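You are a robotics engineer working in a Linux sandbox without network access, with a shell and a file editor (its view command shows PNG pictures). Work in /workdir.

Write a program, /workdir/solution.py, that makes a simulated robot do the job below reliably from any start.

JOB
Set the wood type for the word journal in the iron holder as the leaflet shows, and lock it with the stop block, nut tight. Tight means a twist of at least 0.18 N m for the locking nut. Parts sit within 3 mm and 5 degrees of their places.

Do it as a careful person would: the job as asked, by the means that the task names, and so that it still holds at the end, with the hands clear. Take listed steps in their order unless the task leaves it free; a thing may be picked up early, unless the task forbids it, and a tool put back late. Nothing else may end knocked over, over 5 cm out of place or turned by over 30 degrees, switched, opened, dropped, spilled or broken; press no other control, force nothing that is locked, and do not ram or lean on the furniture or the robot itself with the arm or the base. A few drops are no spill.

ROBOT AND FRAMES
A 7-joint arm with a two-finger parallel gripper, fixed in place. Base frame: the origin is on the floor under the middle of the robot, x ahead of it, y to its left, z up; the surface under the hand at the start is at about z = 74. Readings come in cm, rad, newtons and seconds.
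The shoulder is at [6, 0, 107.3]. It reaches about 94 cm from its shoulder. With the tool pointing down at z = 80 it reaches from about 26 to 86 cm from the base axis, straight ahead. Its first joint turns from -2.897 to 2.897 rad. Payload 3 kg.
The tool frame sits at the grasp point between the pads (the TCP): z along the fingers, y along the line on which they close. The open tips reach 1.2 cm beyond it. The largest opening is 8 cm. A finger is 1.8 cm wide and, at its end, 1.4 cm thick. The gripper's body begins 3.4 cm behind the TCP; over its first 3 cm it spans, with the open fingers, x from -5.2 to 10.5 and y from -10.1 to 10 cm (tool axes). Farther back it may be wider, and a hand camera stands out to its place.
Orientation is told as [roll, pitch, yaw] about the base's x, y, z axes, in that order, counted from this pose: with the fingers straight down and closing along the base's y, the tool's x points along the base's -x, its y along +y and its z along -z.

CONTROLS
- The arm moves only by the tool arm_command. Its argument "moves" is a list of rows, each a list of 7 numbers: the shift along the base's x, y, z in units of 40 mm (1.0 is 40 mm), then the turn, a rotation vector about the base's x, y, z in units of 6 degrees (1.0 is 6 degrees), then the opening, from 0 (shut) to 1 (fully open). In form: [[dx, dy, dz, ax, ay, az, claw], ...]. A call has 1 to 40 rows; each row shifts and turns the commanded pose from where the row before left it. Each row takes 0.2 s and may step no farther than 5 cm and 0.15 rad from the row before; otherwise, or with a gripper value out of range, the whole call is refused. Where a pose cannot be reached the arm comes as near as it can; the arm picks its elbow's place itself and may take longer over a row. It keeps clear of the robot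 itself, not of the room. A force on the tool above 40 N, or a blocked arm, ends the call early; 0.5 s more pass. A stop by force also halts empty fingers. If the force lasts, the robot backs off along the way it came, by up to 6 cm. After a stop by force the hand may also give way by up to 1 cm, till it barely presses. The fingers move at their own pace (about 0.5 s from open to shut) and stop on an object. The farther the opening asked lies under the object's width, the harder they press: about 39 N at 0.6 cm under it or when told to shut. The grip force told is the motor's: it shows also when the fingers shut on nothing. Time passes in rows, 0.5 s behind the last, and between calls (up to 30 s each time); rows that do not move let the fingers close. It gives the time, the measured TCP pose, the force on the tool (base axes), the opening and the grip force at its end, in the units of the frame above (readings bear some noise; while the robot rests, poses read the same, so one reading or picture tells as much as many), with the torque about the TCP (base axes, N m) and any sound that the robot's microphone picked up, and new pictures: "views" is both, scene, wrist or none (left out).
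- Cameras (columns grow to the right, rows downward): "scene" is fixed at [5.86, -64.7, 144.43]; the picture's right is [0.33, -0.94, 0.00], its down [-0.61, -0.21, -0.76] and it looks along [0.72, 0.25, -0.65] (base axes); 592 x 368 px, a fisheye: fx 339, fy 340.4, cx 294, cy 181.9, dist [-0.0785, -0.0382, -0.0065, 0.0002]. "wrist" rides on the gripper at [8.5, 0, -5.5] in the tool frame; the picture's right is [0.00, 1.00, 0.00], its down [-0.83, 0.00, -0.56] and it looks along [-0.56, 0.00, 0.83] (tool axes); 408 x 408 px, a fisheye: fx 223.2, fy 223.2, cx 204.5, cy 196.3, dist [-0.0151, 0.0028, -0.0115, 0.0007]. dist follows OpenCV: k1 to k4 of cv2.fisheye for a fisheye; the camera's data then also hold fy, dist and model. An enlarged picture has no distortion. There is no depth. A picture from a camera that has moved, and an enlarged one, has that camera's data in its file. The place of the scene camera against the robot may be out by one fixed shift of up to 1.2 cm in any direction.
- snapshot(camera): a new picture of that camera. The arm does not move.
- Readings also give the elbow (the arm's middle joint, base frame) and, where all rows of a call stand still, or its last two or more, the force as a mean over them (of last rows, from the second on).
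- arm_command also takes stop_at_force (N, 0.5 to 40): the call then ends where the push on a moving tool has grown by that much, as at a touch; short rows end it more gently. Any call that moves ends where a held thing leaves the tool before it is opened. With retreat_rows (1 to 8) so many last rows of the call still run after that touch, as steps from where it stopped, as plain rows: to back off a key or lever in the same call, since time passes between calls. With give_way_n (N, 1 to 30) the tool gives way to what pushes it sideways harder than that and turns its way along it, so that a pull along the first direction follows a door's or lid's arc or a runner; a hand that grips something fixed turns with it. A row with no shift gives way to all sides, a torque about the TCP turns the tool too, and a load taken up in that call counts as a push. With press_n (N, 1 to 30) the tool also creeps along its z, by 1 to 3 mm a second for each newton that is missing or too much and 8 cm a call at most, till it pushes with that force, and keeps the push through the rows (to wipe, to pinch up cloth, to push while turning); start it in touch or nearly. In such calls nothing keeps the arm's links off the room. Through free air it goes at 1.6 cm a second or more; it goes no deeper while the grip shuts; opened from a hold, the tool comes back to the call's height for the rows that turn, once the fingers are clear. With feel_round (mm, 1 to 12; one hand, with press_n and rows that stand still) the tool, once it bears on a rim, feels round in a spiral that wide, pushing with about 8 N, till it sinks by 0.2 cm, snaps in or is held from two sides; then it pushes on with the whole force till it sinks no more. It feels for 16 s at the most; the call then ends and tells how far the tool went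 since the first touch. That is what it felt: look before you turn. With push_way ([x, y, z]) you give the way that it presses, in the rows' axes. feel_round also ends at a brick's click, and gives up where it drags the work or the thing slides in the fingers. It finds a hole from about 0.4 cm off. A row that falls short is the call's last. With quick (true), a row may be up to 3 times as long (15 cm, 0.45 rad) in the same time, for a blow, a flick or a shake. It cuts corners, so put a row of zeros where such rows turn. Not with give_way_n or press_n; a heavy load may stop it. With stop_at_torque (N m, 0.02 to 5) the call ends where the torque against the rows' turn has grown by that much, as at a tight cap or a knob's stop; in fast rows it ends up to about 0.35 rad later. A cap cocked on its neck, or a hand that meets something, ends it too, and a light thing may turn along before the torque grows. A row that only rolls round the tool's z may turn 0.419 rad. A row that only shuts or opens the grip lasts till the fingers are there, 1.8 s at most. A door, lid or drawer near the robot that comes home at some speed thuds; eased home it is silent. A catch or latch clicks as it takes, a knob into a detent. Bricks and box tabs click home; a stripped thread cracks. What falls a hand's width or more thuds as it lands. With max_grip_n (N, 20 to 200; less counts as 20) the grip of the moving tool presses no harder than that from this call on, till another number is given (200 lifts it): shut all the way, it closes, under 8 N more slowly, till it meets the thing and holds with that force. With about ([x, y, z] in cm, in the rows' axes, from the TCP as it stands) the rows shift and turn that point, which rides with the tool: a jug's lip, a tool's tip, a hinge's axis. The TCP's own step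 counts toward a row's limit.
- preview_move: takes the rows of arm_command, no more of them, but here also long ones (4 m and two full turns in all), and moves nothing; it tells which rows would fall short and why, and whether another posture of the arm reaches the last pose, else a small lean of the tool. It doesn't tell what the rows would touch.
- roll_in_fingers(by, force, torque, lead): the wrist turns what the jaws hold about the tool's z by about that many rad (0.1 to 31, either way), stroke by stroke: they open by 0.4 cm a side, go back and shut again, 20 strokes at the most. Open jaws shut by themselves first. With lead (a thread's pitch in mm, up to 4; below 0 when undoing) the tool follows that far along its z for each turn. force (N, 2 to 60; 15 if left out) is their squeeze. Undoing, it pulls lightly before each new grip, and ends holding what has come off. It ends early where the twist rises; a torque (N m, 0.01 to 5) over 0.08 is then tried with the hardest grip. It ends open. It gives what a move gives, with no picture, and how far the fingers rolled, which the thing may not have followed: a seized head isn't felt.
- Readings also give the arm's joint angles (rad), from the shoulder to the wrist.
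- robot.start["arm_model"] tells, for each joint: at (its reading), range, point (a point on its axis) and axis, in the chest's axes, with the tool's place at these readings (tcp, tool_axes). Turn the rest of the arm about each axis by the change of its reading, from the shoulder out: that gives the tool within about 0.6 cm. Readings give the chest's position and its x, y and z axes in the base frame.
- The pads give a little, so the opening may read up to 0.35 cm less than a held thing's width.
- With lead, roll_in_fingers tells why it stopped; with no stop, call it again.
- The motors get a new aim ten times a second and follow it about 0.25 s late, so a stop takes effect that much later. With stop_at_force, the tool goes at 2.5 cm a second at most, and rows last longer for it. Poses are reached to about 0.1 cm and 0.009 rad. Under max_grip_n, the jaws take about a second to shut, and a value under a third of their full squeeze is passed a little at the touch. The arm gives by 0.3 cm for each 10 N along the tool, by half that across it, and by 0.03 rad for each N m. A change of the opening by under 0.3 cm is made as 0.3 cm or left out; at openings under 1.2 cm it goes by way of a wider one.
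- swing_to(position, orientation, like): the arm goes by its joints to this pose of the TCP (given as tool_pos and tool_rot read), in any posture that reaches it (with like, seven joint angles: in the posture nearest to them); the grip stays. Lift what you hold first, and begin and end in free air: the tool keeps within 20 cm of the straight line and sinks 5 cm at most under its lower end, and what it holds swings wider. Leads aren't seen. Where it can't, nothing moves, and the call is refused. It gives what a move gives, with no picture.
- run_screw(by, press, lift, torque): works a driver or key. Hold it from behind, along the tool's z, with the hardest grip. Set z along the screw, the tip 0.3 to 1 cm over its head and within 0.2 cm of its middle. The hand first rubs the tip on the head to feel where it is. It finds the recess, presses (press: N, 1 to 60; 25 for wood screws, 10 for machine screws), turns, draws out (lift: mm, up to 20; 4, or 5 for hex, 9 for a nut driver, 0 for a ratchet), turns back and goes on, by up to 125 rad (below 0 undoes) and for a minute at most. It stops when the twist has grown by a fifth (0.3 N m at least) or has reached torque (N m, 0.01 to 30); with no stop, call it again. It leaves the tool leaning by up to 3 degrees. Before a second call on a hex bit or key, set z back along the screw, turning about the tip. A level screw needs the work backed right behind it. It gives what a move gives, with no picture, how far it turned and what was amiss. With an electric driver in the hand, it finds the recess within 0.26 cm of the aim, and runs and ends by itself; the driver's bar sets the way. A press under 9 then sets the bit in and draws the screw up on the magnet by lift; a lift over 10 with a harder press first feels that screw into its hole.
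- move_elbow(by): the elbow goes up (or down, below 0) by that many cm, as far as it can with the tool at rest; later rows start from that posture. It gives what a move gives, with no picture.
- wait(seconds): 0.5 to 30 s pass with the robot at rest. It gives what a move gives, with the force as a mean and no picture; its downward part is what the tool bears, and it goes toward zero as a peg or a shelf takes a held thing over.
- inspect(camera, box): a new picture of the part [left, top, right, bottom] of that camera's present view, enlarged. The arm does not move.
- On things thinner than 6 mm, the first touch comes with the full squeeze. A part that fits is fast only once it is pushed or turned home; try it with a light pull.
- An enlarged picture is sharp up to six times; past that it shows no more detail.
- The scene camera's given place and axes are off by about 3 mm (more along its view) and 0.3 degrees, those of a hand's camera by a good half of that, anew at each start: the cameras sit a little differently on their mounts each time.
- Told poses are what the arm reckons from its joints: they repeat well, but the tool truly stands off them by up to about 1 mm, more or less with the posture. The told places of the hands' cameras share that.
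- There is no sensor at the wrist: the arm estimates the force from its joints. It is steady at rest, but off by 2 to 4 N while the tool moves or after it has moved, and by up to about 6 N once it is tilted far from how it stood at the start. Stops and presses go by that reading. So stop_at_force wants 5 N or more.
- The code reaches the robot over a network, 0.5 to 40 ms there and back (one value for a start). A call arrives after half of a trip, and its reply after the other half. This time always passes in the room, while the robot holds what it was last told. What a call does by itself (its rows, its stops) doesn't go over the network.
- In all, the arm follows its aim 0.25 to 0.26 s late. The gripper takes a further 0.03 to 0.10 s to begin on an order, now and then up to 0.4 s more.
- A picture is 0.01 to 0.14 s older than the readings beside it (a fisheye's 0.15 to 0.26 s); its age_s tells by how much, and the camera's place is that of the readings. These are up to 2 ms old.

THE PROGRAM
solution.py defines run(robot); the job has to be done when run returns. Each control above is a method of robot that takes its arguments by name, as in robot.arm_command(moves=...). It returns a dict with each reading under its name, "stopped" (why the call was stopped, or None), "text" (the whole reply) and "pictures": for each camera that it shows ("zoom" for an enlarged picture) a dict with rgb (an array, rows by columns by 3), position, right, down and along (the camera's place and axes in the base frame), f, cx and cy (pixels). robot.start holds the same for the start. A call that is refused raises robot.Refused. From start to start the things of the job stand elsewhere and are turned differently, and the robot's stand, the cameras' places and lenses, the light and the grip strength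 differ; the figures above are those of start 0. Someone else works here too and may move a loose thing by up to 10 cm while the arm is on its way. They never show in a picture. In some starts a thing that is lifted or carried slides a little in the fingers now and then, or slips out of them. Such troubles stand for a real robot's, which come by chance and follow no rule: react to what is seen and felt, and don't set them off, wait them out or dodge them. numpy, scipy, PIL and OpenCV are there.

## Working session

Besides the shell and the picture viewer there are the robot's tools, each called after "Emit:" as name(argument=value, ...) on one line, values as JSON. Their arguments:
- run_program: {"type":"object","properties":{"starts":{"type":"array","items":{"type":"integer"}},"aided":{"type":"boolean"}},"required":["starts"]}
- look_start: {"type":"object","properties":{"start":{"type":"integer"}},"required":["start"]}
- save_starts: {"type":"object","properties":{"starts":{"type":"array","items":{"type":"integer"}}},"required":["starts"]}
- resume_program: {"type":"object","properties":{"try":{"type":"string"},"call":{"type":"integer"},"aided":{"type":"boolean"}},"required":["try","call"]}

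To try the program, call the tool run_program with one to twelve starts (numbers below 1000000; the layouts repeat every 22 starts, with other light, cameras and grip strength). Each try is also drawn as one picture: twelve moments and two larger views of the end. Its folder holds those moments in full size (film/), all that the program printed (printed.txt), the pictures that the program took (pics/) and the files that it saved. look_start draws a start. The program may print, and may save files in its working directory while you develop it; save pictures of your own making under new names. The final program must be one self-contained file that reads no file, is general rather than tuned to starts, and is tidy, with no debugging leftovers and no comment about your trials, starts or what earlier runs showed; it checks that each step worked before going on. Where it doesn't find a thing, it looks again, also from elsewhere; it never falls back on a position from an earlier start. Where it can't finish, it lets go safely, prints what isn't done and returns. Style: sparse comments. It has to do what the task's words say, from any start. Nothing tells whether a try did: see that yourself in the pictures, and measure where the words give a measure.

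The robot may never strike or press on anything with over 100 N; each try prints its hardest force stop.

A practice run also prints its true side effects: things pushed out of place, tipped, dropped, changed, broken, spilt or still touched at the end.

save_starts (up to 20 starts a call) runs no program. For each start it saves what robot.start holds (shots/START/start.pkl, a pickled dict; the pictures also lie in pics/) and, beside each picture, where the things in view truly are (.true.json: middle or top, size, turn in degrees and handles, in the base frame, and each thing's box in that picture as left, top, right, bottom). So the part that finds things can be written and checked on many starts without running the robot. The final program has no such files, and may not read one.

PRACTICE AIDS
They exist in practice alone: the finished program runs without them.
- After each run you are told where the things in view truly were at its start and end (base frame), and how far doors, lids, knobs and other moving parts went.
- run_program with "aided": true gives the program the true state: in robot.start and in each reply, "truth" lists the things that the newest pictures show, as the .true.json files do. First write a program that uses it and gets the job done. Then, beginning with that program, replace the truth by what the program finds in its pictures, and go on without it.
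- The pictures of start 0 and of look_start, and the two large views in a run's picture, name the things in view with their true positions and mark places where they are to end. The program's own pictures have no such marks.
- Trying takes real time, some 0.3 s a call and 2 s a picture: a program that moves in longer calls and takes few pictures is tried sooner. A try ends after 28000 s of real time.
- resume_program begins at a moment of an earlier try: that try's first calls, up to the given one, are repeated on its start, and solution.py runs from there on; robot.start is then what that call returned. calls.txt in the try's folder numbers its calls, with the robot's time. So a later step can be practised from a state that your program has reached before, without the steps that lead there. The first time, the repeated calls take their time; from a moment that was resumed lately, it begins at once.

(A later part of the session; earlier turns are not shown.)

Emit:
run_program(starts=[2200,2201,2202,2203,2205,2207,2210,2211,2213,2214,2215,2217])

```text
start 2200: the program ran to its end; ended at 667 s after 405 calls; force stops 0; side effects: none; picture: runs/030_start2200/film.png
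truly, at the start (base frame, cm): letter j block middle [72.1, 42.3, 76.1], turned 145.0 degrees; letter o block middle [23.7, 66.3, 76.1], turned -7.0 degrees; letter u block middle [79.1, 41.0, 75.2], turned 63.0 degrees; letter r block middle [34.2, 80.8, 76.1], turned -149.0 degrees; letter n block middle [65.8, 47.0, 76.1], turned -110.0 degrees; letter a block middle [23.3, 73.6, 76.1], turned 164.0 degrees; letter l block middle [55.6, 50.4, 76.1], turned 22.0 degrees; flower block middle [64.8, 23.8, 76.1], turned 45.0 degrees; stop block middle [62.2, 52.8, 75.9], turned -167.0 degrees; locking nut middle [41.4, 69.1, 75.6], turned -115.0 degrees
truly, at the end (base frame, cm): letter j block middle [52.6, 42.9, 77.3], turned -45.0 degrees; letter o block middle [51.2, 44.2, 77.3], turned -45.0 degrees; letter u block middle [49.5, 45.9, 77.3], turned -45.0 degrees; letter r block middle [47.8, 47.6, 77.3], turned -45.0 degrees; letter n block middle [46.1, 49.2, 77.3], turned -45.0 degrees; letter a block middle [44.3, 51.1, 77.3], turned -45.0 degrees; letter l block middle [42.7, 52.7, 77.3], turned -45.0 degrees; flower block middle [41.0, 54.4, 77.3], turned 135.0 degrees; stop block middle [38.7, 56.7, 77.1], turned -45.0 degrees; locking nut middle [38.6, 56.7, 78.8], turned -171.0 degrees; iron type holder middle [45.2, 50.1, 77.0], turned -45.0 degrees; letter t block middle [31.8, 65.0, 76.1], turned -45.0 degrees; blue project board middle [46.7, 51.6, 74.4], turned -45.0 degrees; type leaflet middle [61.8, 73.9, 87.3], turned -45.0 degrees; letter e block middle [60.1, 36.8, 76.1], turned -45.0 degrees
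While setting the O block: stopped in row 6: the held thing left the tool; the commanded pose is now the measured one.
While setting the O block: it no longer lies where it was seen.
The type is set and locked.

start 2201: the program ran to its end; ended at 756 s after 492 calls; force stops 0; side effects: none; picture: runs/030_start2201/film.png
truly, at the start (base frame, cm): letter j block middle [80.3, -22.2, 75.2], turned 30.0 degrees; letter o block middle [60.8, 34.6, 76.1], turned 167.0 degrees; letter u block middle [63.3, -35.1, 75.2], turned 41.0 degrees; letter r block middle [78.3, 31.7, 75.2], turned -5.0 degrees; letter n block middle [78.1, -12.6, 75.7], turned 30.0 degrees; letter a block middle [54.8, 26.9, 76.1], turned 25.0 degrees; letter l block middle [78.4, -4.8, 75.2], turned 83.0 degrees; flower block middle [53.4, -17.0, 76.1], turned 10.0 degrees; stop block middle [75.9, 19.1, 75.9], turned 67.0 degrees; locking nut middle [69.0, 3.4, 75.6], turned -46.0 degrees; letter t block middle [63.5, 23.5, 76.1], turned -90.0 degrees; iron type holder middle [62.5, 3.5, 77.0], turned -90.0 degrees; blue project board middle [64.5, 3.5, 74.4], turned -90.0 degrees; yellow t-shirt middle [59.3, 55.0, 77.2], its own corners (two of the hem, then the upper outer ends) [[51.4, 54.5, 74.1], [58.6, 55.4, 74.1], [64.2, 45.1, 74.1], [53.8, 62.6, 74.1]], the middle of its top edge [67.7, 52.7, 74.5], 20% lying open
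truly, at the end (base frame, cm): letter j block middle [62.5, -6.8, 77.3], turned -90.0 degrees; letter o block middle [62.5, -4.9, 77.3], turned 90.0 degrees; letter u block middle [62.5, -2.5, 77.3], turned -90.0 degrees; letter r block middle [62.5, -0.2, 77.3], turned -90.0 degrees; letter n block middle [62.5, 2.2, 77.3], turned -90.0 degrees; letter a block middle [62.5, 4.8, 77.3], turned -90.0 degrees; letter l block middle [62.5, 7.1, 77.3], turned -90.0 degrees; flower block middle [62.5, 9.4, 77.3], turned 90.0 degrees; stop block middle [62.5, 12.7, 77.1], turned 90.0 degrees; locking nut middle [62.5, 12.8, 78.8], turned -2.0 degrees; iron type holder middle [62.5, 3.5, 77.0], turned -90.0 degrees; letter t block middle [63.5, 23.5, 76.1], turned -90.0 degrees; blue project board middle [64.5, 3.5, 74.4], turned -90.0 degrees; type leaflet middle [91.5, 3.5, 87.3], turned -90.0 degrees; letter e block middle [63.5, -16.5, 76.1], turned -90.0 degrees
While setting the O block: the fingers did not get it.
While setting the N block: stopped in row 8: the held thing left the tool; the commanded pose is now the measured one.
While setting the N block: stopped in row 5: the held thing left the tool; the commanded pose is now the measured one.
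The type is set and locked.

start 2202: the program ran to its end; ended at 713 s after 420 calls; force stops 0; side effects: none; picture: runs/030_start2202/film.png
truly, at the start (base frame, cm): letter j block middle [66.1, -22.8, 76.1], turned -172.0 degrees; letter o block middle [65.3, 28.0, 76.1], turned -54.0 degrees; letter u block middle [68.6, -28.1, 76.1], turned 94.0 degrees; letter r block middle [81.4, 30.7, 75.2], turned 73.0 degrees; letter n block middle [74.1, -5.1, 76.1], turned 69.0 degrees; letter a block middle [64.7, 34.4, 76.1], turned -98.0 degrees; letter l block middle [70.8, 14.6, 76.1], turned -58.0 degrees; flower block middle [58.3, -28.8, 76.1], turned -2.0 degrees; stop block middle [77.9, 7.6, 75.5], turned 93.0 degrees; locking nut middle [75.3, 1.4, 75.6], turned -91.0 degrees; letter e block middle [63.5, -16.5, 76.1], turned -90.0 degrees; iron type holder middle [62.5, 3.5, 77.0], turned -90.0 degrees; blue project board middle [64.5, 3.5, 74.4], turned -90.0 degrees
truly, at the end (base frame, cm): letter j block middle [62.4, -6.9, 77.3], turned -89.0 degrees; letter o block middle [62.4, -5.0, 77.3], turned -89.0 degrees; letter u block middle [62.3, -2.6, 77.3], turned -89.0 degrees; letter r block middle [62.3, -0.2, 77.3], turned -89.0 degrees; letter n block middle [62.3, 2.1, 77.3], turned -89.0 degrees; letter a block middle [62.2, 4.8, 77.3], turned -89.0 degrees; letter l block middle [62.2, 7.0, 77.3], turned -89.0 degrees; flower block middle [62.1, 9.4, 77.3], turned 91.0 degrees; stop block middle [62.1, 12.8, 77.1], turned 91.0 degrees; locking nut middle [62.1, 12.7, 78.8], turned -45.0 degrees; iron type holder middle [62.3, 3.4, 77.0], turned -89.0 degrees; letter t block middle [63.5, 23.5, 76.1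], turned -90.0 degrees; blue project board middle [64.5, 3.5, 74.4], turned -90.0 degrees; type leaflet middle [90.9, 1.6, 87.3], turned -90.0 degrees; letter e block middle [63.5, -16.5, 76.1], turned -90.0 degrees
While setting the A block: stopped in row 6: the held thing left the tool; the commanded pose is now the measured one.
While setting the stop block: the flower block is not in its place.
The type is set and locked.

start 2203: the program ran to its end; ended at 670 s after 376 calls; force stops 0; side effects: none; picture: runs/030_start2203/film.png
truly, at the start (base frame, cm): letter j block middle [68.2, 43.6, 76.1], turned -72.0 degrees; letter o block middle [17.4, 69.7, 76.1], turned -121.0 degrees; letter u block middle [70.3, 26.5, 75.2], turned -52.0 degrees; letter r block middle [24.8, 82.2, 76.1], turned -51.0 degrees; letter n block middle [67.5, 50.3, 75.2], turned -122.0 degrees; letter a block middle [22.1, 62.9, 76.1], turned -60.0 degrees; letter l block middle [37.3, 69.1, 76.1], turned -93.0 degrees; flower block middle [60.1, 24.1, 75.8], turned 70.0 degrees; stop block middle [41.8, 76.0, 75.0], turned -48.0 degrees; locking nut middle [49.9, 63.8, 75.6], turned -78.0 degrees
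truly, at the end (base frame, cm): letter j block middle [49.1, 46.4, 77.3], turned -45.0 degrees; letter o block middle [47.7, 47.8, 77.3], turned -45.0 degrees; letter u block middle [46.0, 49.5, 77.3], turned -45.0 degrees; letter r block middle [44.3, 51.1, 77.3], turned -45.0 degrees; letter n block middle [42.7, 52.8, 77.3], turned -45.0 degrees; letter a block middle [40.8, 54.6, 77.3], turned -45.0 degrees; letter l block middle [39.2, 56.2, 77.3], turned -45.0 degrees; flower block middle [37.5, 57.9, 77.3], turned -45.0 degrees; stop block middle [35.2, 60.2, 77.1], turned 135.0 degrees; locking nut middle [35.2, 60.3, 78.8], turned -46.0 degrees; iron type holder middle [41.8, 53.7, 77.0], turned -45.0 degrees; letter t block middle [28.3, 68.6, 76.1], turned -45.0 degrees; blue project board middle [43.2, 55.1, 74.4], turned -45.0 degrees; type leaflet middle [62.2, 74.2, 87.3], turned -45.0 degrees; letter e block middle [56.6, 40.3, 76.1], turned -45.0 degrees
The type is set and locked.

start 2205: the program ran to its end; ended at 783 s after 433 calls; force stops 0; side effects: none; picture: runs/030_start2205/film.png
truly, at the start (base frame, cm): letter j block middle [61.5, 30.8, 76.1], turned 116.0 degrees; letter o block middle [18.4, 72.7, 75.6], turned -156.0 degrees; letter u block middle [75.9, 43.1, 75.2], turned -150.0 degrees; letter r block middle [36.2, 77.5, 76.1], turned 57.0 degrees; letter n block middle [48.5, 66.6, 76.1], turned 122.0 degrees; letter a block middle [27.7, 74.8, 76.1], turned 94.0 degrees; letter l block middle [43.1, 64.0, 76.1], turned -139.0 degrees; flower block middle [45.7, 19.3, 75.2], turned -140.0 degrees; stop block middle [53.0, 57.2, 75.9], turned -144.0 degrees; locking nut middle [41.2, 72.9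, 75.6], turned -8.0 degrees; iron type holder middle [45.3, 50.2, 77.0], turned -45.0 degrees; blue project board middle [46.7, 51.6, 74.4], turned -45.0 degrees; letter t block middle [31.8, 65.1, 76.1], turned -45.0 degrees; letter e block middle [60.1, 36.8, 76.1], turned -45.0 degrees
truly, at the end (base frame, cm): letter j block middle [52.5, 42.8, 77.3], turned -45.0 degrees; letter o block middle [51.2, 44.2, 77.3], turned 135.0 degrees; letter u block middle [49.5, 45.9, 77.3], turned -45.0 degrees; letter r block middle [47.8, 47.6, 77.3], turned -45.0 degrees; letter n block middle [46.2, 49.3, 77.3], turned -45.0 degrees; letter a block middle [44.3, 51.1, 77.3], turned -45.0 degrees; letter l block middle [42.7, 52.7, 77.3], turned -45.0 degrees; flower block middle [41.0, 54.4, 77.3], turned -45.0 degrees; stop block middle [38.6, 56.8, 77.1], turned -45.0 degrees; locking nut middle [38.7, 56.8, 78.8], turned 4.0 degrees; iron type holder middle [45.3, 50.2, 77.0], turned -45.0 degrees; letter t block middle [31.8, 65.0, 76.1], turned -45.0 degrees; blue project board middle [46.7, 51.6, 74.4], turned -45.0 degrees; type leaflet middle [65.2, 69.3, 87.3], turned -44.0 degrees; letter e block middle [60.1, 36.8, 76.1], turned -45.0 degrees
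The type is set and locked.

start 2207: the program ran to its end; ended at 671 s after 396 calls; force stops 0; side effects: none; picture: runs/030_start2207/film.png
truly, at the start (base frame, cm): letter j block middle [72.3, 26.2, 76.1], turned 58.0 degrees; letter o block middle [26.0, 64.6, 76.1], turned 116.0 degrees; letter u block middle [85.3, 31.4, 75.2], turned -87.0 degrees; letter r block middle [33.9, 71.9, 76.1], turned -102.0 degrees; letter n block middle [62.4, 44.6, 76.1], turned 97.0 degrees; letter a block middle [30.4, 55.9, 76.1], turned -70.0 degrees; letter l block middle [45.6, 63.3, 76.1], turned 114.0 degrees; flower block middle [65.3, 17.9, 76.1], turned 86.0 degrees; stop block middle [69.0, 46.9, 75.8], turned 109.0 degrees; locking nut middle [51.8, 57.8, 75.6], turned -61.0 degrees; letter e block middle [63.6, 33.2, 76.1], turned -45.0 degrees; brown muslin middle [80.8, 5.4, 76.6], its own corners [[79.7, 3.6, 74.1], [87.4, 1.0, 74.8], [74.8, 7.7, 79.5], [74.6, 16.1, 74.1]], 13% lying open
truly, at the end (base frame, cm): letter j block middle [56.1, 39.3, 77.3], turned -45.0 degrees; letter o block middle [54.7, 40.7, 77.3], turned 135.0 degrees; letter u block middle [53.0, 42.4, 77.3], turned -45.0 degrees; letter r block middle [51.4, 44.0, 77.3], turned -45.0 degrees; letter n block middle [49.7, 45.7, 77.3], turned -45.0 degrees; letter a block middle [47.8, 47.5, 77.3], turned -45.0 degrees; letter l block middle [46.2, 49.1, 77.3], turned -45.0 degrees; flower block middle [44.5, 50.8, 77.3], turned 135.0 degrees; stop block middle [42.2, 53.1, 77.1], turned -45.0 degrees; locking nut middle [42.2, 53.2, 78.8], turned -50.0 degrees; iron type holder middle [48.8, 46.6, 77.0], turned -45.0 degrees; letter t block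 middle [35.4, 61.5, 76.1], turned -45.0 degrees; blue project board middle [50.2, 48.1, 74.4], turned -45.0 degrees; type leaflet middle [70.4, 65.1, 87.3], turned -43.0 degrees
While setting the O block: stopped in row 14: the held thing left the tool; the commanded pose is now the measured one.
While setting the R block: stopped in row 9: the held thing left the tool; the commanded pose is now the measured one.
The type is set and locked.

start 2210: the program ran to its end; ended at 601 s after 340 calls; force stops 0; side effects: none; picture: runs/030_start2210/film.png
truly, at the start (base frame, cm): letter j block middle [61.3, -29.0, 76.1], turned 17.0 degrees; letter o block middle [58.8, 19.3, 76.1], turned 176.0 degrees; letter u block middle [73.6, -33.5, 76.1], turned 67.0 degrees; letter r block middle [74.5, 30.0, 76.1], turned -101.0 degrees; letter n block middle [72.8, -3.9, 76.1], turned -31.0 degrees; letter a block middle [62.8, 33.4, 75.2], turned -92.0 degrees; letter l block middle [78.7, 14.3, 75.2], turned 99.0 degrees; flower block middle [51.9, -28.1, 75.9], turned 46.0 degrees; stop block middle [78.0, -22.7, 75.6], turned 27.0 degrees; locking nut middle [71.6, 10.5, 75.6], turned -51.0 degrees; letter e block middle [63.5, -21.5, 76.1], turned -90.0 degrees; iron type holder middle [62.5, -1.5, 77.0], turned -90.0 degrees; blue project board middle [64.5, -1.5, 74.4], turned -90.0 degrees; brown muslin middle [56.0, -53.3, 76.6], its own corners [[53.9, -53.8, 74.1], [57.5, -61.0, 74.8], [53.3, -47.5, 79.5], [59.1, -41.4, 74.1]], 13% lying open
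truly, at the end (base frame, cm): letter j block middle [62.5, -11.9, 77.3], turned -90.0 degrees; letter o block middle [62.5, -9.9, 77.3], turned -90.0 degrees; letter u block middle [62.5, -7.5, 77.3], turned -90.0 degrees; letter r block middle [62.5, -5.2, 77.3], turned -90.0 degrees; letter n block middle [62.4, -2.8, 77.3], turned -90.0 degrees; letter a block middle [62.5, -0.2, 77.3], turned -90.0 degrees; letter l block middle [62.4, 2.1, 77.3], turned -90.0 degrees; flower block middle [62.5, 4.4, 77.3], turned 90.0 degrees; stop block middle [62.5, 7.7, 77.1], turned 90.0 degrees; locking nut middle [62.5, 7.8, 78.8], turned -50.0 degrees; iron type holder middle [62.5, -1.5, 77.0], turned -90.0 degrees; letter t block middle [63.5, 18.5, 76.1], turned -90.0 degrees; blue project board middle [64.5, -1.5, 74.4], turned -90.0 degrees; type leaflet middle [91.5, -1.5, 87.3], turned -90.0 degrees; letter e block middle [63.5, -21.5, 76.1], turned -90.0 degrees
The type is set and locked.

start 2211: the program ran to its end; ended at 661 s after 384 calls; force stops 0; side effects: none; picture: runs/030_start2211/film.png
truly, at the start (base frame, cm): letter j block middle [86.2, 30.5, 75.8], turned 149.0 degrees; letter o block middle [36.0, 65.8, 76.1], turned -27.0 degrees; letter u block middle [76.4, 16.8, 76.1], turned 132.0 degrees; letter r block middle [44.1, 65.4, 76.1], turned 82.0 degrees; letter n block middle [71.5, 38.8, 76.1], turned -168.0 degrees; letter a block middle [31.1, 54.2, 76.1], turned 128.0 degrees; letter l block middle [62.4, 48.8, 76.1], turned 79.0 degrees; flower block middle [63.2, 16.3, 75.7], turned -3.0 degrees; stop block middle [56.5, 59.9, 75.7], turned -121.0 degrees; locking nut middle [71.8, 47.2, 74.7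], turned -132.0 degrees
truly, at the end (base frame, cm): letter j block middle [63.2, 32.3, 77.3], turned -45.0 degrees; letter o block middle [61.8, 33.7, 77.3], turned -45.0 degrees; letter u block middle [60.1, 35.4, 77.3], turned -45.0 degrees; letter r block middle [58.5, 37.0, 77.3], turned -45.0 degrees; letter n block middle [56.8, 38.7, 77.3], turned -45.0 degrees; letter a block middle [54.9, 40.5, 77.3], turned -45.0 degrees; letter l block middle [53.3, 42.2, 77.3], turned -45.0 degrees; flower block middle [51.7, 43.8, 77.3], turned 135.0 degrees; stop block middle [49.3, 46.1, 77.1], turned -45.0 degrees; locking nut middle [49.3, 46.2, 78.8], turned -95.0 degrees; iron type holder middle [55.9, 39.6, 77.0], turned -45.0 degrees; letter t block middle [42.4, 54.4, 76.1], turned -45.0 degrees; blue project board middle [57.3, 41.0, 74.4], turned -45.0 degrees; type leaflet middle [75.5, 61.1, 87.3], turned -45.0 degrees; letter e block middle [70.7, 26.2, 76.1], turned -45.0 degrees
The type is set and locked.

start 2213: the program ran to its end; ended at 715 s after 412 calls; force stops 0; side effects: none; picture: runs/030_start2213/film.png
truly, at the start (base frame, cm): letter j block middle [62.3, -11.6, 76.1], turned -54.0 degrees; letter o block middle [57.8, 44.2, 76.1], turned 123.0 degrees; letter u block middle [69.0, -20.9, 75.2], turned 125.0 degrees; letter r block middle [73.1, 44.2, 76.1], turned -157.0 degrees; letter n block middle [74.3, 1.5, 76.1], turned 50.0 degrees; letter a block middle [60.8, 53.0, 75.7], turned 35.0 degrees; letter l block middle [72.9, 34.7, 76.1], turned 52.0 degrees; flower block middle [53.1, -11.6, 76.1], turned 69.0 degrees; stop block middle [78.4, 25.8, 75.4], turned 176.0 degrees; locking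 nut middle [78.1, 18.1, 75.2], turned 85.0 degrees; iron type holder middle [62.5, 18.5, 77.0], turned -90.0 degrees; letter t block middle [63.5, 38.5, 76.1], turned -90.0 degrees; blue project board middle [64.5, 18.5, 74.4], turned -90.0 degrees; letter e block middle [63.5, -1.5, 76.1], turned -90.0 degrees
truly, at the end (base frame, cm): letter j block middle [62.5, 8.1, 77.3], turned -90.0 degrees; letter o block middle [62.4, 10.1, 77.3], turned 90.0 degrees; letter u block middle [62.4, 12.5, 77.3], turned -90.0 degrees; letter r block middle [62.4, 14.8, 77.3], turned -90.0 degrees; letter n block middle [62.5, 17.2, 77.3], turned -90.0 degrees; letter a block middle [62.4, 19.8, 77.3], turned -90.0 degrees; letter l block middle [62.5, 22.1, 77.3], turned -90.0 degrees; flower block middle [62.4, 24.5, 77.3], turned 90.0 degrees; stop block middle [62.4, 27.8, 77.1], turned -90.0 degrees; locking nut middle [62.5, 27.8, 78.8], turned -137.0 degrees; iron type holder middle [62.5, 18.5, 77.0], turned -90.0 degrees; letter t block middle [63.5, 38.5, 76.1], turned -90.0 degrees; blue project board middle [64.5, 18.5, 74.4], turned -90.0 degrees; type leaflet middle [91.5, 18.5, 87.3], turned -90.0 degrees; letter e block middle [63.5, -1.5, 76.1], turned -90.0 degrees
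The type is set and locked.

start 2214: the program ran to its end; ended at 659 s after 370 calls; force stops 0; side effects: none; picture: runs/030_start2214/film.png
truly, at the start (base frame, cm): letter j block middle [77.4, 23.6, 76.1], turned 63.0 degrees; letter o block middle [35.6, 61.1, 76.1], turned -90.0 degrees; letter u block middle [74.7, 32.0, 76.1], turned -39.0 degrees; letter r block middle [45.3, 68.9, 76.1], turned 87.0 degrees; letter n block middle [70.2, 46.3, 75.8], turned -176.0 degrees; letter a block middle [28.2, 57.9, 76.1], turned -15.0 degrees; letter l block middle [61.1, 42.3, 76.1], turned -135.0 degrees; flower block middle [73.7, 16.4, 75.8], turned -147.0 degrees; stop block middle [57.3, 54.2, 75.9], turned 145.0 degrees; locking nut middle [51.8, 56.8, 75.6], turned 23.0 degrees; iron type holder middle [52.3, 43.1, 77.0], turned -45.0 degrees; letter t block middle [38.9, 58.0, 76.1], turned -45.0 degrees; blue project board middle [53.7, 44.5, 74.4], turned -45.0 degrees; letter e block middle [67.2, 29.7, 76.1], turned -45.0 degrees; type leaflet middle [72.3, 63.6, 87.3], turned -44.0 degrees
truly, at the end (base frame, cm): letter j block middle [59.7, 35.8, 77.3], turned -45.0 degrees; letter o block middle [58.3, 37.2, 77.3], turned -45.0 degrees; letter u block middle [56.6, 38.9, 77.3], turned -45.0 degrees; letter r block middle [54.9, 40.5, 77.3], turned -45.0 degrees; letter n block middle [53.2, 42.2, 77.3], turned -45.0 degrees; letter a block middle [51.4, 44.0, 77.3], turned -45.0 degrees; letter l block middle [49.8, 45.6, 77.3], turned -45.0 degrees; flower block middle [48.1, 47.3, 77.3], turned -45.0 degrees; stop block middle [45.7, 49.7, 77.1], turned 135.0 degrees; locking nut middle [45.7, 49.6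, 78.8], turned 30.0 degrees; iron type holder middle [52.3, 43.1, 77.0], turned -45.0 degrees; letter t block middle [38.9, 58.0, 76.1], turned -45.0 degrees; blue project board middle [53.8, 44.5, 74.4], turned -45.0 degrees; type leaflet middle [72.3, 63.6, 87.3], turned -44.0 degrees; letter e block middle [67.2, 29.7, 76.1], turned -45.0 degrees
The type is set and locked.

start 2215: the program ran to its end; ended at 772 s after 430 calls; force stops 0; side effects: none; picture: runs/030_start2215/film.png
truly, at the start (base frame, cm): letter j block middle [77.1, 40.2, 74.7], turned -171.0 degrees; letter o block middle [20.9, 72.0, 75.2], turned -38.0 degrees; letter u block middle [81.9, 25.1, 75.2], turned 163.0 degrees; letter r block middle [38.7, 73.0, 76.1], turned -168.0 degrees; letter n block middle [64.4, 51.9, 75.8], turned 10.0 degrees; letter a block middle [30.3, 59.6, 76.1], turned 47.0 degrees; letter l block middle [43.8, 69.1, 76.1], turned 48.0 degrees; flower block middle [63.1, 21.5, 76.1], turned 76.0 degrees; stop block middle [48.3, 61.6, 75.9], turned 121.0 degrees; locking nut middle [72.3, 45.8, 74.7], turned -151.0 degrees; iron type holder middle [48.8, 46.7, 77.0], turned -45.0 degrees; letter t block middle [35.4, 61.5, 76.1], turned -45.0 degrees; blue project board middle [50.2, 48.1, 74.4], turned -45.0 degrees; letter e block middle [63.6, 33.2, 76.1], turned -45.0 degrees
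truly, at the end (base frame, cm): letter j block middle [56.1, 39.4, 77.3], turned -45.0 degrees; letter o block middle [54.8, 40.7, 77.3], turned -45.0 degrees; letter u block middle [53.1, 42.4, 77.3], turned -45.0 degrees; letter r block middle [51.4, 44.0, 77.3], turned -45.0 degrees; letter n block middle [49.7, 45.7, 77.3], turned -45.0 degrees; letter a block middle [47.9, 47.6, 77.3], turned -45.0 degrees; letter l block middle [46.3, 49.2, 77.3], turned -45.0 degrees; flower block middle [44.5, 50.8, 77.3], turned 135.0 degrees; stop block middle [42.2, 53.2, 77.1], turned 135.0 degrees; locking nut middle [42.2, 53.2, 78.8], turned -106.0 degrees; iron type holder middle [48.8, 46.6, 77.0], turned -45.0 degrees; letter t block middle [35.4, 61.5, 76.1], turned -45.0 degrees; blue project board middle [50.2, 48.1, 74.4], turned -45.0 degrees; type leaflet middle [69.3, 67.2, 87.3], turned -45.0 degrees; letter e block middle [63.7, 33.2, 76.1], turned -45.0 degrees
The type is set and locked.

start 2217: the program ran to its end; ended at 597 s after 349 calls; force stops 0; side effects: none; picture: runs/030_start2217/film.png
truly, at the start (base frame, cm): letter j block middle [62.2, -33.8, 76.1], turned -63.0 degrees; letter o block middle [55.3, 29.5, 76.1], turned -4.0 degrees; letter u block middle [75.5, -32.2, 76.1], turned -164.0 degrees; letter r block middle [73.3, 23.2, 76.1], turned 116.0 degrees; letter n block middle [70.9, -3.7, 76.1], turned -134.0 degrees; letter a block middle [65.8, 25.6, 76.1], turned -169.0 degrees; letter l block middle [78.5, 19.7, 75.2], turned -86.0 degrees; flower block middle [49.4, -29.8, 75.2], turned 26.0 degrees; stop block middle [77.6, -2.4, 75.6], turned 36.0 degrees; locking nut middle [75.3,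 -10.4, 75.6], turned 165.0 degrees; letter e block middle [63.5, -21.5, 76.1], turned -90.0 degrees; iron type holder middle [62.5, -1.5, 77.0], turned -90.0 degrees; blue project board middle [64.5, -1.5, 74.4], turned -90.0 degrees
truly, at the end (base frame, cm): letter j block middle [62.6, -11.9, 77.3], turned -90.0 degrees; letter o block middle [62.5, -9.9, 77.3], turned -90.0 degrees; letter u block middle [62.5, -7.5, 77.3], turned -90.0 degrees; letter r block middle [62.5, -5.2, 77.3], turned -90.0 degrees; letter n block middle [62.5, -2.8, 77.3], turned -90.0 degrees; letter a block middle [62.5, -0.2, 77.3], turned -90.0 degrees; letter l block middle [62.5, 2.1, 77.3], turned -90.0 degrees; flower block middle [62.5, 4.4, 77.3], turned 90.0 degrees; stop block middle [62.5, 7.8, 77.1], turned 90.0 degrees; locking nut middle [62.5, 7.8, 78.8], turned -172.0 degrees; iron type holder middle [62.5, -1.5, 77.0], turned -90.0 degrees; letter t block middle [63.5, 18.5, 76.1], turned -90.0 degrees; blue project board middle [64.5, -1.5, 74.4], turned -90.0 degrees; type leaflet middle [91.5, -1.5, 87.3], turned -90.0 degrees; letter e block middle [63.5, -21.5, 76.1], turned -90.0 degrees
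The type is set and locked.
```

```bash
cd /workdir; ls; wc -l src/*.py; cat dev/build.py; grep -n "stop" runs/030_start2202/trace.txt | head -50
```

```text
dev
pics
runs
shots
solution.py
src
src_bak1
src_bak2
src_bak3
src_bak4
start0
   84 src/10_geometry.py
   85 src/20_view.py
   97 src/30_models.py
   22 src/32_letters.py
   85 src/34_kinds.py
   70 src/40_fit.py
  177 src/50_recognise.py
  149 src/55_survey.py
  134 src/60_arm.py
   81 src/62_bench.py
  155 src/64_plans.py
  295 src/70_search.py
  344 src/80_job.py
 1778 total
import glob,sys,re
s=''.join(open(f).read() for f in sorted(glob.glob('/workdir/src/*.py')))
if len(sys.argv)==1: s=re.sub(r'(?m)^ *trace\(.*\n','',s)
for f in sys.argv[1:]: s+='\n'+open(f'/workdir/dev/{f}.py').read()
compile(s,'solution','exec'); open('/workdir/solution.py','w').write(s.rstrip()+'\n'); print(len(s.splitlines()),'lines')
10: 34.1 saw 1 [-3.9,15.73,0.8] stop 0.94 17.71 [77.81,7.59,75.18]
58:174.9 put [-0.02,0.01,0.46] [0.0,1.6,1.3] stopped in row 8: the force on the tool changed by as much as was asked; the commanded pose now lies on the row's line, as far along as the tool got [-25.96,-6.56,1.75]
89:      stopped: stopped in row 6: the held thing left the tool; the commanded pose is now the measured one [-0.4, 1.2, -0.3] call 200
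90:263.1 !! While setting the A block: stopped in row 6: the held thing left the tool; the commanded pose is now the measured one.
136:374.9 saw 1 [-4.06,15.42,0.28] stop 0.92 17.68 [77.76,7.64,75.27]
137:379.7 saw 2 [-4.08,15.38,0.52] stop 0.86 16.87 [77.77,7.61,75.41]
138:379.7 examined stop 0.86 0.86 16.87 [77.77,7.61,75.41]
139:379.7 shift stop 0.28 5.17 [0.14,0.03,-0.99]
144:403.5 saw 1 [23.97,-6.44,1.05] stop 0.86 2.13 [55.96,-20.35,75.69]
145:408.1 saw 2 [23.91,-6.43,0.88] stop 0.86 0.32 [55.97,-20.39,75.78]
146:408.1 examined stop 0.86 0.86 0.32 [55.97,-20.39,75.78]
157:459.2 !! While setting the stop block: the flower block is not in its place.
170:488.9 saw 1 [-9.37,0.3,2.2] stop 0.85 3.49 [62.15,12.66,77.22]
171:493.0 saw 2 [-9.22,0.04,2.36] stop 0.75 2.44 [62.14,12.65,77.25]
172:493.0 examined stop 0.75 0.75 2.44 [62.14,12.65,77.25]
184:      stopped: the twist at the wrist rose to the torque asked for [1.2, 1.1, 0.3] call 413
186:      stopped: the twist at the wrist rose to the torque asked for [1.9, 0.9, -0.6] call 415
```

```bash
cd /workdir; sed -n 140,200p runs/030_start2202/trace.txt; cat src/80_job.py
```

```text
384.2 hover 0.94 [-0.04,0.0,0.02]
388.8 gripped 3.56 25.6 3.59 [-0.02,-0.01,-0.06] [1.0,0.5,1.9]
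388.8 lift 72.18 [0.0,0.0,6.18]
397.6 put [0.04,0.04,0.02] [1.5,1.6,-0.2] None [24.1,-6.7,1.89]
403.5 saw 1 [23.97,-6.44,1.05] stop 0.86 2.13 [55.96,-20.35,75.69]
408.1 saw 2 [23.91,-6.43,0.88] stop 0.86 0.32 [55.97,-20.39,75.78]
408.1 examined stop 0.86 0.86 0.32 [55.97,-20.39,75.78]
408.1 square 0.13 4.97
416.1 hover 0.94 [-0.01,0.08,-0.07]
420.7 gripped 3.38 25.9 3.38 [0.03,-0.01,0.08] [-0.1,0.2,0.0]
420.7 lift 54.0 [0.0,0.0,5.32]
425.8 in hand 0.91 [-0.06,0.11,0.07] [0.04,-0.48,0.03]
425.8 holder 0.77 [0.0,0.01] 0.0
435.3 down [0.01,0.04,1.53] [0.8,0.5,1.6] True
436.8 down [0.0,0.05,1.53] [1.4,0.7,1.3] True
455.3 felt [-0.11,-0.33,-0.32] None
459.2 seated flower 0.47 [0.08,-0.3,0.0] [0.0,0.0,0.93]
459.2 !! While setting the stop block: the flower block is not in its place.
463.5 holder 0.35 [0.06,-0.18] 0.91
478.4 holder 0.81 [0.03,0.02] 0.0 [-0.04,-0.07,-0.03] [-0.27,-0.01,0.03]
481.6 seated J 0.61 [-0.01,-0.08,-0.0] [-0.0,-0.0,-0.26]
481.6 seated O 0.74 [0.01,-0.1,0.0] [0.0,0.0,0.1]
481.6 seated U 0.71 [0.03,-0.06,0.0] [0.0,-0.0,0.32]
481.6 seated R 0.62 [0.03,-0.01,0.0] [-0.0,0.0,-0.21]
481.6 seated N 0.7 [0.04,-0.05,-0.0] [0.0,-0.0,-0.07]
481.6 seated A 0.66 [0.07,-0.08,-0.0] [0.0,0.0,-0.14]
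481.6 seated L 0.59 [0.06,-0.03,0.0] [-0.0,0.0,-0.62]
483.3 saw 1 [-6.02,0.23,2.35] flower 0.88 5.94 [62.04,9.49,77.59]
485.9 saw 2 [-6.05,-0.05,2.35] flower 0.81 2.26 [62.08,9.43,77.28]
485.9 examined flower 0.81 0.68 0.0 [62.1,9.39,77.25]
488.9 saw 1 [-9.37,0.3,2.2] stop 0.85 3.49 [62.15,12.66,77.22]
493.0 saw 2 [-9.22,0.04,2.36] stop 0.75 2.44 [62.14,12.65,77.25]
493.0 examined stop 0.75 0.75 2.44 [62.14,12.65,77.25]
495.3 saw 1 [2.28,12.91,0.74] nut 0.86 5.32 [75.22,1.52,75.6]
501.3 saw 2 [2.16,12.86,0.81] nut 0.76 3.03 [75.13,1.48,75.71]
501.3 examined nut 0.76 0.71 0.0 [75.15,1.43,75.66]
501.3 square 0.06 4.16
508.2 hover 0.88 [0.09,-0.07,-0.09]
512.9 gripped 2.46 26.1 2.56 [0.01,-0.05,0.01] [0.4,1.1,0.4]
512.9 lift 69.17 [0.0,0.0,5.2]
517.9 in hand 0.88 [-0.09,0.04,0.06] [0.0,-0.0,-0.0]
517.9 holder 0.81 [-0.0,0.01] -0.06
524.9 down [0.05,-0.01,0.05] [0.6,1.9,0.5] True
586.0 rolled 0.37 19.37 3.77 None
      stopped: the twist at the wrist rose to the torque asked for [1.2, 1.1, 0.3] call 413
663.5 rolled -0.03 18.26 3.7 the twist at the wrist rose to the torque asked for
      stopped: the twist at the wrist rose to the torque asked for [1.9, 0.9, -0.6] call 415
707.5 rolled -0.0 4.12 3.84 the twist at the wrist rose to the torque asked for
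711.0 seated nut 0.84 [0.03,-0.18,-0.0] [-0.0,-0.0,0.56]
712.5 !! The type is set and locked.
calls 420 pics 143 real 969
joints [1.9,-1.35,-0.29,-0.4,0.96,-0.9,-0.02,-1.84,109.91] [712.5,0.64,1.24,0.88,2.44,0.44,1.53,2.05,139.9]
# ---------------------------------------------------------------- handling

CARRY = STUD_TOP + 1.0
PITCH, THREAD = 0.1, 0.62
TWIST, GENTLER_TWIST = 0.27, 0.22
NUDGES = [(0, 0), (0.1, 0.09), (0.1, -0.09), (0.3, 0.17), (0.3, -0.17)]
IN_HAND = (0.3, 0.1, 0.17, 0.01, 0.1, 0.01)


def attempt(what, step, *arguments):
    try:
        step(*arguments)
    except Trouble as trouble:
        print(f'While {what}: {trouble}.')
        return False
    return True


def is_home(part):
    """Whether a part, told in the holder's frame, sits in its place."""
    kind, off = part.kind, part.pose.p - seat(part.kind.name).p
    ahead = abs(part.pose.R[0, 0]) if kind.two_way else part.pose.R[0, 0]
    square = part.tilt < 4.5 * DEG and (kind.name == 'nut' or ahead > np.cos(4.5 * DEG))
    # A letter with a gap before it is pushed home by the next block; the stud centres the stop block and the nut.
    play = 0.7 if kind.name in ROW[:-1] else 0.25 if kind.name in ROW else 0.45
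    return square and abs(off[2]) < 0.3 and np.hypot(*off[:2]) < play


class Setter(Looker):
    def __init__(self, robot):
        super().__init__(robot)
        self.failed = []

    def choose(self, grasps):
        """The best grasp that the arm reaches and that hasn't failed before."""
        fresh = [g for g in grasps if not any(g.is_like(tool) for tool in self.failed)]
        for grasp in fresh[:12]:
            above = grasp.tool.moved(HOVER * Z)
            if self.arm.can_follow(self.way_to(above) + glide(above, grasp.tool, 1.5)):
                return grasp
        return None

    def take(self, part, grasp):
        arm, bench = self.arm, self.bench
        self.travel(grasp.tool.moved(HOVER * Z))
        views, boxes = part.views + [arm.zoom(part.pose.p, 8)], bench.things(part)
        now = refine(part.kind, part.pose, views[-1:], boxes=boxes)
        trace('hover', now.support, now.pose.p - part.pose.p)
        if now.support < 0.4 or length([now.pose.p, part.pose.p]) > 0.7:
            raise Trouble('it no longer lies where it was seen')
        now = refine(part.kind, part.pose, views, boxes=boxes)
        now = self.laid_flat(now, views, 0.3) or now
        grasp.tool, part.pose = now.pose @ part.pose.inverse() @ grasp.tool, now.pose
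        self.failed.append(grasp.tool)
        arm.opening = grasp.opening
        self.go(glide(arm.tool, grasp.tool.moved(3 * Z)))
        if not arm.move(grasp.tool, 0.4, stop_at_force=10) and arm.tool.p[2] > grasp.tool.p[2] + 0.2:
            raise Trouble('the fingers met something on their way down')
        if length([arm.tool.p, grasp.tool.p]) > 0.15:
            arm.move(grasp.tool)
        arm.grip(0)
        trace('gripped', arm.width, arm.reading['grip_force'], span(part, arm.tool), arm.tool.p - grasp.tool.p, arm.reading['force'])
        if not 2 * part.kind.half.min() - 0.6 < arm.width < span(part, arm.tool) + 0.3:
            arm.grip(max(grasp.opening, arm.width + 0.6))
            raise Trouble('the fingers did not get it')
        self.failed.pop()
        in_hand = arm.tool.inverse() @ part.pose
        self.held = Part(part.kind, in_hand.moved(-Y * in_hand.p[1]))
        bench.loose.remove(part)

    def lift(self):
        """Raises the held part till it clears the stud and whatever lies about; a far stretched arm draws in."""
        arm, tool, part = self.arm, self.arm.tool, self.held.at(self.arm.tool)
        rise = self.bench.holder.p[2] + CARRY - part.pose.p[2] + part.kind.depth(part.pose.R)
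        if rise < 0.2:
            return
        free, top, out = tool.moved(min(rise, 1.5) * Z), tool.moved(rise * Z), (tool.p - SHOULDER) * [1, 1, 0]
        path = glide(free, top.moved(-np.clip(np.linalg.norm(out) - 76, 0, 6) * unit(out)), 2)
        if not all(self.bench.is_free(pose, arm.width, self.held.box.surface(1.0)) for pose in path):
            path = glide(free, top, 2)
        trace('lift', np.linalg.norm(out), path[-1].p - tool.p)
        self.go(glide(tool, free, 0.5) + path)

    def let_go(self):
        """Opens the fingers a little and lifts them clear."""
        part = self.held.at(self.arm.tool)
        self.arm.grip(self.arm.width + 1.2)
        self.held = None
        self.withdraw()
        return part

    def withdraw(self):
        arm = self.arm
        arm.shift(2.5 * Z, 0.8, still=0)
        arm.opening = OPEN
        arm.shift((HOVER - 2.5) * Z, still=2)

    def put_down(self):
        """Sets the held part on a free spot of the board, as upright as the grasp allows."""
        arm, bench = self.arm, self.bench
        self.lift()
        for tool in itertools.islice(releases(bench, self.held, arm.tool, arm.width + 1.7), 20):
            above = tool.moved(CARRY * Z)
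            path = self.way_to(above)
            if arm.can_follow(path + glide(above, tool, 1.5)):
                self.go(path + glide(above, tool.moved(0.8 * Z), 2))
                arm.move(tool, 0.1, stop_at_force=6)
                trace('put', arm.tool.p - tool.p, arm.reading['force'], arm.reading['stopped'], bench.holder.local(tool.p))
                bench.loose.append(self.let_go())
                return
        raise Trouble('there is no free spot to set it down')

    def restage(self, part):
        """Brings a part into the open, or else a neighbour that is in the hand's way."""
        bench = self.bench
        near = [p for p in bench.loose if p is not part and p.kind.name in STEPS and part.box.distance(p.pose.p) < 5.5]
        for other in [part] + near:
            if other is not part:
                other = other in bench.loose and self.examine(other)
            grasp = other and other.kind.name in STEPS and self.choose(shifting_grasps(bench, other))
            if grasp:
                trace('shift', other.kind.name, grasp.cost, grasp.opening, grasp.tool.R[:, 2])
                self.take(other, grasp)
                return self.put_down()
        self.failed = []
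        raise Trouble('the hand has no room to take it')

    def measure_held(self):
        """Finds the held part in the fingers, down which it may have slid, and the holder under it."""
        arm, bench, held = self.arm, self.bench, self.held
        pose, axes = arm.tool @ held.pose, arm.tool.R
        view = arm.zoom(pose.p, 6)
        part = max((refine(held.kind, pose.moved(slid * axes[:, 2]), [view], spread=IN_HAND, axes=axes)
                    for slid in (0, 0.35, 0.7)), key=lambda p: p.support - 0.2 * length([p.pose.p, pose.p]))
        if held.kind.name == 'nut' and angle_between(part.pose.R[:, 2], pose.R[:, 2]) < 9 * DEG:
            part = refine(held.kind, Pose(part.pose.p, pose.R), [view], spread=IN_HAND[:3] + (0.001,) * 3, axes=axes)
        trace('in hand', part.support, (arm.tool.inverse() @ part.pose).p - held.pose.p, turn_vector(arm.tool.R.T @ part.pose.R @ pose.R.T @ arm.tool.R) / DEG)
        if part.support < 0.5:
            raise Trouble('it has shifted in the fingers')
        held.pose = arm.tool.inverse() @ part.pose
        below = bench.holder(seat(held.kind.name).p * X + 2 * Z)
        if not self.fit_holder([arm.zoom(below, 13)], COARSE + FINE, (0.05, 0.3, 0.005), least=0.2):
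            raise Trouble('the holder is not where it was')

    def line_up(self, aside):
        """Brings the held part just over its place, so far aside; returns the tool's pose for sitting there."""
        arm, bench, kind = self.arm, self.bench, self.held.kind
        foot, aside = seat(kind.name).p[2] - kind.half[2], bench.holder.R[:, :2] @ aside
        self.lift()
        self.travel(seating_tool(bench, kind, self.held.pose).moved(aside + (CARRY - foot) * Z))
        self.measure_held()
        goal = seating_tool(bench, kind, self.held.pose).moved(aside + 0.06 * Z)
        fingers = bench.holder.local(goal(finger_points(arm.width)))
        if gap(fingers, HOLDER_BOXES) < 0.02 or gap(goal(BODY_POINTS), bench.solids()) < 0.3:
            raise Trouble('the hand has no room to set it')
        above = goal.moved(((RED_TOP + 1.0 if kind.name in ROW else STUD_TOP + 0.2) - foot) * Z)
        self.go(glide(arm.tool, above, 1.0))
        arm.settle(above)
        return goal

    def sink(self, goal):
        """Moves gently down to the goal; returns how far above it the tool ends."""
        arm = self.arm
        for _ in range(3):
            start = arm.tool.p[2]
            arm.move(goal, 0.1, stop_at_force=7)
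            trace('down', self.bench.holder.R.T @ (arm.tool.p - goal.p), arm.reading['force'], bool(arm.reading['stopped']))
            if arm.width < 1:
                raise Trouble('it slipped out of the fingers')
            if arm.tool.p[2] < goal.p[2] + 0.2 or arm.tool.p[2] > start - 0.3:
                break
        return arm.tool.p[2] - goal.p[2]

    def set_type(self):
        """Lowers the held block between the rails and slides it up to the one before."""
        arm, bench = self.arm, self.bench
        behind = [seat(name).p[0] - part.pose.p[0] for name, part in bench.seated.items()][-1:]
        back = 0.3 + max(behind + [0])
        for farther, across in NUDGES:
            goal = self.line_up((-back - farther, across))
            height = self.sink(goal)
            if height < 0.55:
                goal = goal.moved((back + farther + 0.2) * bench.holder.R[:, 0] + (height + 0.08) * (height > 0.15) * Z)
                arm.move(goal, 0.07, stop_at_force=10)
                trace('slid', bench.holder.R.T @ (arm.tool.p - goal.p), arm.reading['force'], bool(arm.reading['stopped']))
                return
        raise Trouble('it does not go down between the rails')

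    def set_on_stud(self, aside, height, slack):
        """Lowers the held part till it is so high over its seat; where it catches, the hand feels for the way."""
        arm = self.arm
        goal = self.line_up(aside).moved(height * Z)
        self.sink(goal)
        for _ in range(4):
            if arm.tool.p[2] < goal.p[2] + slack:
                return
            arm.follow([], 3, press_n=8, feel_round=3)
            trace('felt', self.bench.holder.R.T @ (arm.tool.p - goal.p), arm.reading['stopped'])
        raise Trouble('it does not go down over the stud')

    def seat_held(self):
        bench, kind = self.bench, self.held.kind
        if kind.name == 'nut':
            self.set_on_stud((0, 0), THREAD - 0.2, 0.3)
            self.screw_on()
            return
        if kind.name in ROW:
            self.set_type()
        elif self.arm.width < kind.half[:2].sum() - 0.03:
            self.set_on_stud((-0.06, 0), 0, 0.55)
        else:
            raise Trouble('it was taken by its longer side')
        self.let_go()
        bench.seated[kind.name] = Part(kind, seat(kind.name))
        self.check_seated(list(bench.seated)[-2:])

    def find_seated(self, name):
        """The part as it sits in the holder, in the holder's frame."""
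        bench, part = self.bench, self.bench.seated[name]
        view = self.arm.zoom(bench.holder(part.pose.p), 8)
        others = [b.at(bench.holder) for b in HOLDER_BOXES + [p.box for p in bench.seated.values() if p is not part]]
        others += [p.box for p in bench.loose if p.kind.name == 'nut']
        readings = [refine(part.kind, bench.holder @ part.pose.moved(-back * X), [view], spread=FLAT, boxes=others)
                    for back in (0, 0.4)]
        return max(readings, key=lambda p: p.support).at(bench.holder.inverse())

    def check_seated(self, names):
        """Where one of these parts is out of place, it and all after it count as loose again."""
        bench = self.bench
        for name in names:
            part = self.find_seated(name)
            trace('seated', name, part.support, part.pose.p - seat(name).p, turn_vector(part.pose.R) / DEG)
            if part.support < 0.28 or not is_home(part):
                for later in STEPS[STEPS.index(name):len(bench.seated)]:
                    bench.loose.append(bench.seated.pop(later).at(bench.holder))
                raise Trouble(f'{TITLES[name]} is not in its place')
            bench.seated[name] = part

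    def screw_on(self):
        """Runs the nut down the stud till it has twice stood more than the twist asked for."""
        arm, bench, nut = self.arm, self.bench, self.held
        bottom = np.r_[arm.tool.p[:2], bench.holder(seat('nut').p)[2] + grasp_height(nut.kind)]
        whole_way, rolled, stops = 2 * np.pi * THREAD / PITCH, 0.0, 0
        bench.loose.append(nut.at(arm.tool))
        self.held = None
        while stops < 2:
            if rolled > 3 * whole_way:
                raise Trouble('it does not come tight')
            twist = GENTLER_TWIST if stops or rolled > 1.3 * whole_way else TWIST
            arm.reading = arm.robot.roll_in_fingers(by=20, force=15, torque=twist, lead=10 * PITCH)
            arm.opening = arm.width
            trace('rolled', arm.tool.p[2] - bottom[2], arm.reading['fingers rolled'], arm.width, arm.reading['stopped'])
            if arm.width < 2 * nut.kind.half[0]:
                raise Trouble('it came off the stud')
            rolled += max(abs(arm.reading.get('fingers rolled', 0)), 3)
            stops += 'torque' in (arm.reading['stopped'] or '')
            arm.move(Pose(bottom + THREAD * max(1 - rolled / whole_way, 0) * Z, arm.tool.R), 0.2, stop_at_force=8)
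        self.withdraw()
        bench.loose.pop()
        bench.seated['nut'] = Part(nut.kind, seat('nut'))
        self.check_seated(['nut'])

    def recover(self):
        """Gets the hand clear and empty, and finds out how the holder and the row stand."""
        arm, bench = self.arm, self.bench
        arm.follow([])
        if self.held and arm.width < 1:
            fallen = self.held.at(arm.tool)
            fallen.pose.p[2] = bench.level(fallen.pose.p) + fallen.kind.depth(fallen.pose.R)
            bench.loose.append(fallen)
            self.held = None
        if self.held:
            self.lift()
        elif arm.opening < OPEN or not bench.is_free(arm.tool, OPEN):
            self.withdraw()
        if self.held:
            self.put_down()
        if self.find_holder():
            self.calibrate()
        if bench.seated and self.face(bench.row()[-1].pose.p, self.slants()[0], 28):
            self.check_seated(list(bench.seated))
        self.scan(bench.holder.p, 15)

    def advance(self, name):
        """Seats the part, or does one thing that has to come first."""
        bench = self.bench
        part, place = self.locate(name), seat(name)
        local = part.at(bench.holder.inverse())
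        if is_home(local) and name != 'nut':
            bench.loose.remove(part)
            bench.seated[name] = local
            return
        room = box(place.p[0] - part.kind.half[0] - 0.8, place.p[0] + part.kind.half[0], -4, 4, 0, 9).at(bench.holder)
        for other in bench.loose:
            if other is not part and gap(other.box.surface(0.5), [room]) < 0:
                other = self.examine(other)
                if other:
                    self.restage(other)
                return
        grasp = self.choose(square_grasps(bench, part))
        if grasp is None:
            self.restage(part)
            return
        trace('square', grasp.cost, grasp.opening)
        self.take(part, grasp)
        if name == 'nut' and length([local.pose.p[:2], place.p[:2]]) < 0.5:
            self.screw_on()
        else:
            self.seat_held()

    def work(self):
        if not any(attempt('looking round', self.prepare) for _ in range(3)):
            raise Trouble('the bench could not be measured')
        tries, well = dict.fromkeys(STEPS, 0), True
        while len(self.bench.seated) < len(STEPS):
            name = STEPS[len(self.bench.seated)]
            tries[name] += 1
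            if tries[name] > 20:
                raise Trouble(f'{TITLES[name]} could not be set')
            if well:
                well = attempt(f'setting {TITLES[name]}', self.advance, name)
            else:
                well = attempt('recovering', self.recover)

    def stand_clear(self):
        arm = self.arm
        if self.held and arm.width > 1 and not attempt('letting go', self.put_down):
            arm.shift((TABLE + TIP - arm.tool.p[2]) * Z, 0.4, stop_at_force=6)
            self.let_go()
        arm.opening = OPEN
        arm.shift(max(TABLE + 20 - arm.tool.p[2], 0) * Z, still=3)


def run(robot):
    setter = Setter(robot)
    for stage in (setter.work, setter.stand_clear):
        try:
            stage()
        except Missing as missing:
            print(f'Could not find {missing}.')
        except (Trouble, robot.Refused) as trouble:
            print(f'Gave up: {trouble}.')
    left = [TITLES[name] for name in STEPS if name not in setter.bench.seated]
    print(f"Not set: {', '.join(left)}." if left else 'The type is set and locked.')
```

```bash
cd /workdir; python3 dev/build.py; grep -n -i "trace\|debug\|TODO\|truth\|open(\|start[0-9]" solution.py; grep -n "print(" solution.py; awk 'length>120' solution.py | wc -l; python3 -m pyflakes solution.py 2>&1 | head; cp solution.py final_candidate.py; head -40 solution.py
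```

```text
1759 lines
1441:        print(f'While {what}: {trouble}.')
1755:            print(f'Could not find {missing}.')
1757:            print(f'Gave up: {trouble}.')
1759:    print(f"Not set: {', '.join(left)}." if left else 'The type is set and locked.')
0
python3.13: No module named pyflakes
"""Sets the word JOURNAL and the flower in the type holder, and locks them with the stop block and the nut."""
import contextlib
import itertools

import cv2
import numpy as np
from scipy.spatial.transform import Rotation

# Lengths are in cm, angles in rad.
X, Y, Z = np.eye(3)
DEG = np.pi / 180


def unit(v):
    return v / np.maximum(np.linalg.norm(v, axis=-1, keepdims=True), 1e-9)


def turn(vector):
    return cv2.Rodrigues(np.asarray(vector, float))[0]


def turn_vector(matrix):
    return Rotation.from_matrix(matrix).as_rotvec()


def angle_between(a, b):
    return float(np.arccos(np.clip(unit(a) @ unit(b), -1, 1)))


def heading(v):
    return float(np.arctan2(v[1], v[0]))


def wrap(angle):
    return (angle + np.pi) % (2 * np.pi) - np.pi


class Pose:
    def __init__(self, p=(0, 0, 0), R=np.eye(3)):
        self.p, self.R = np.array(p, float), R
```

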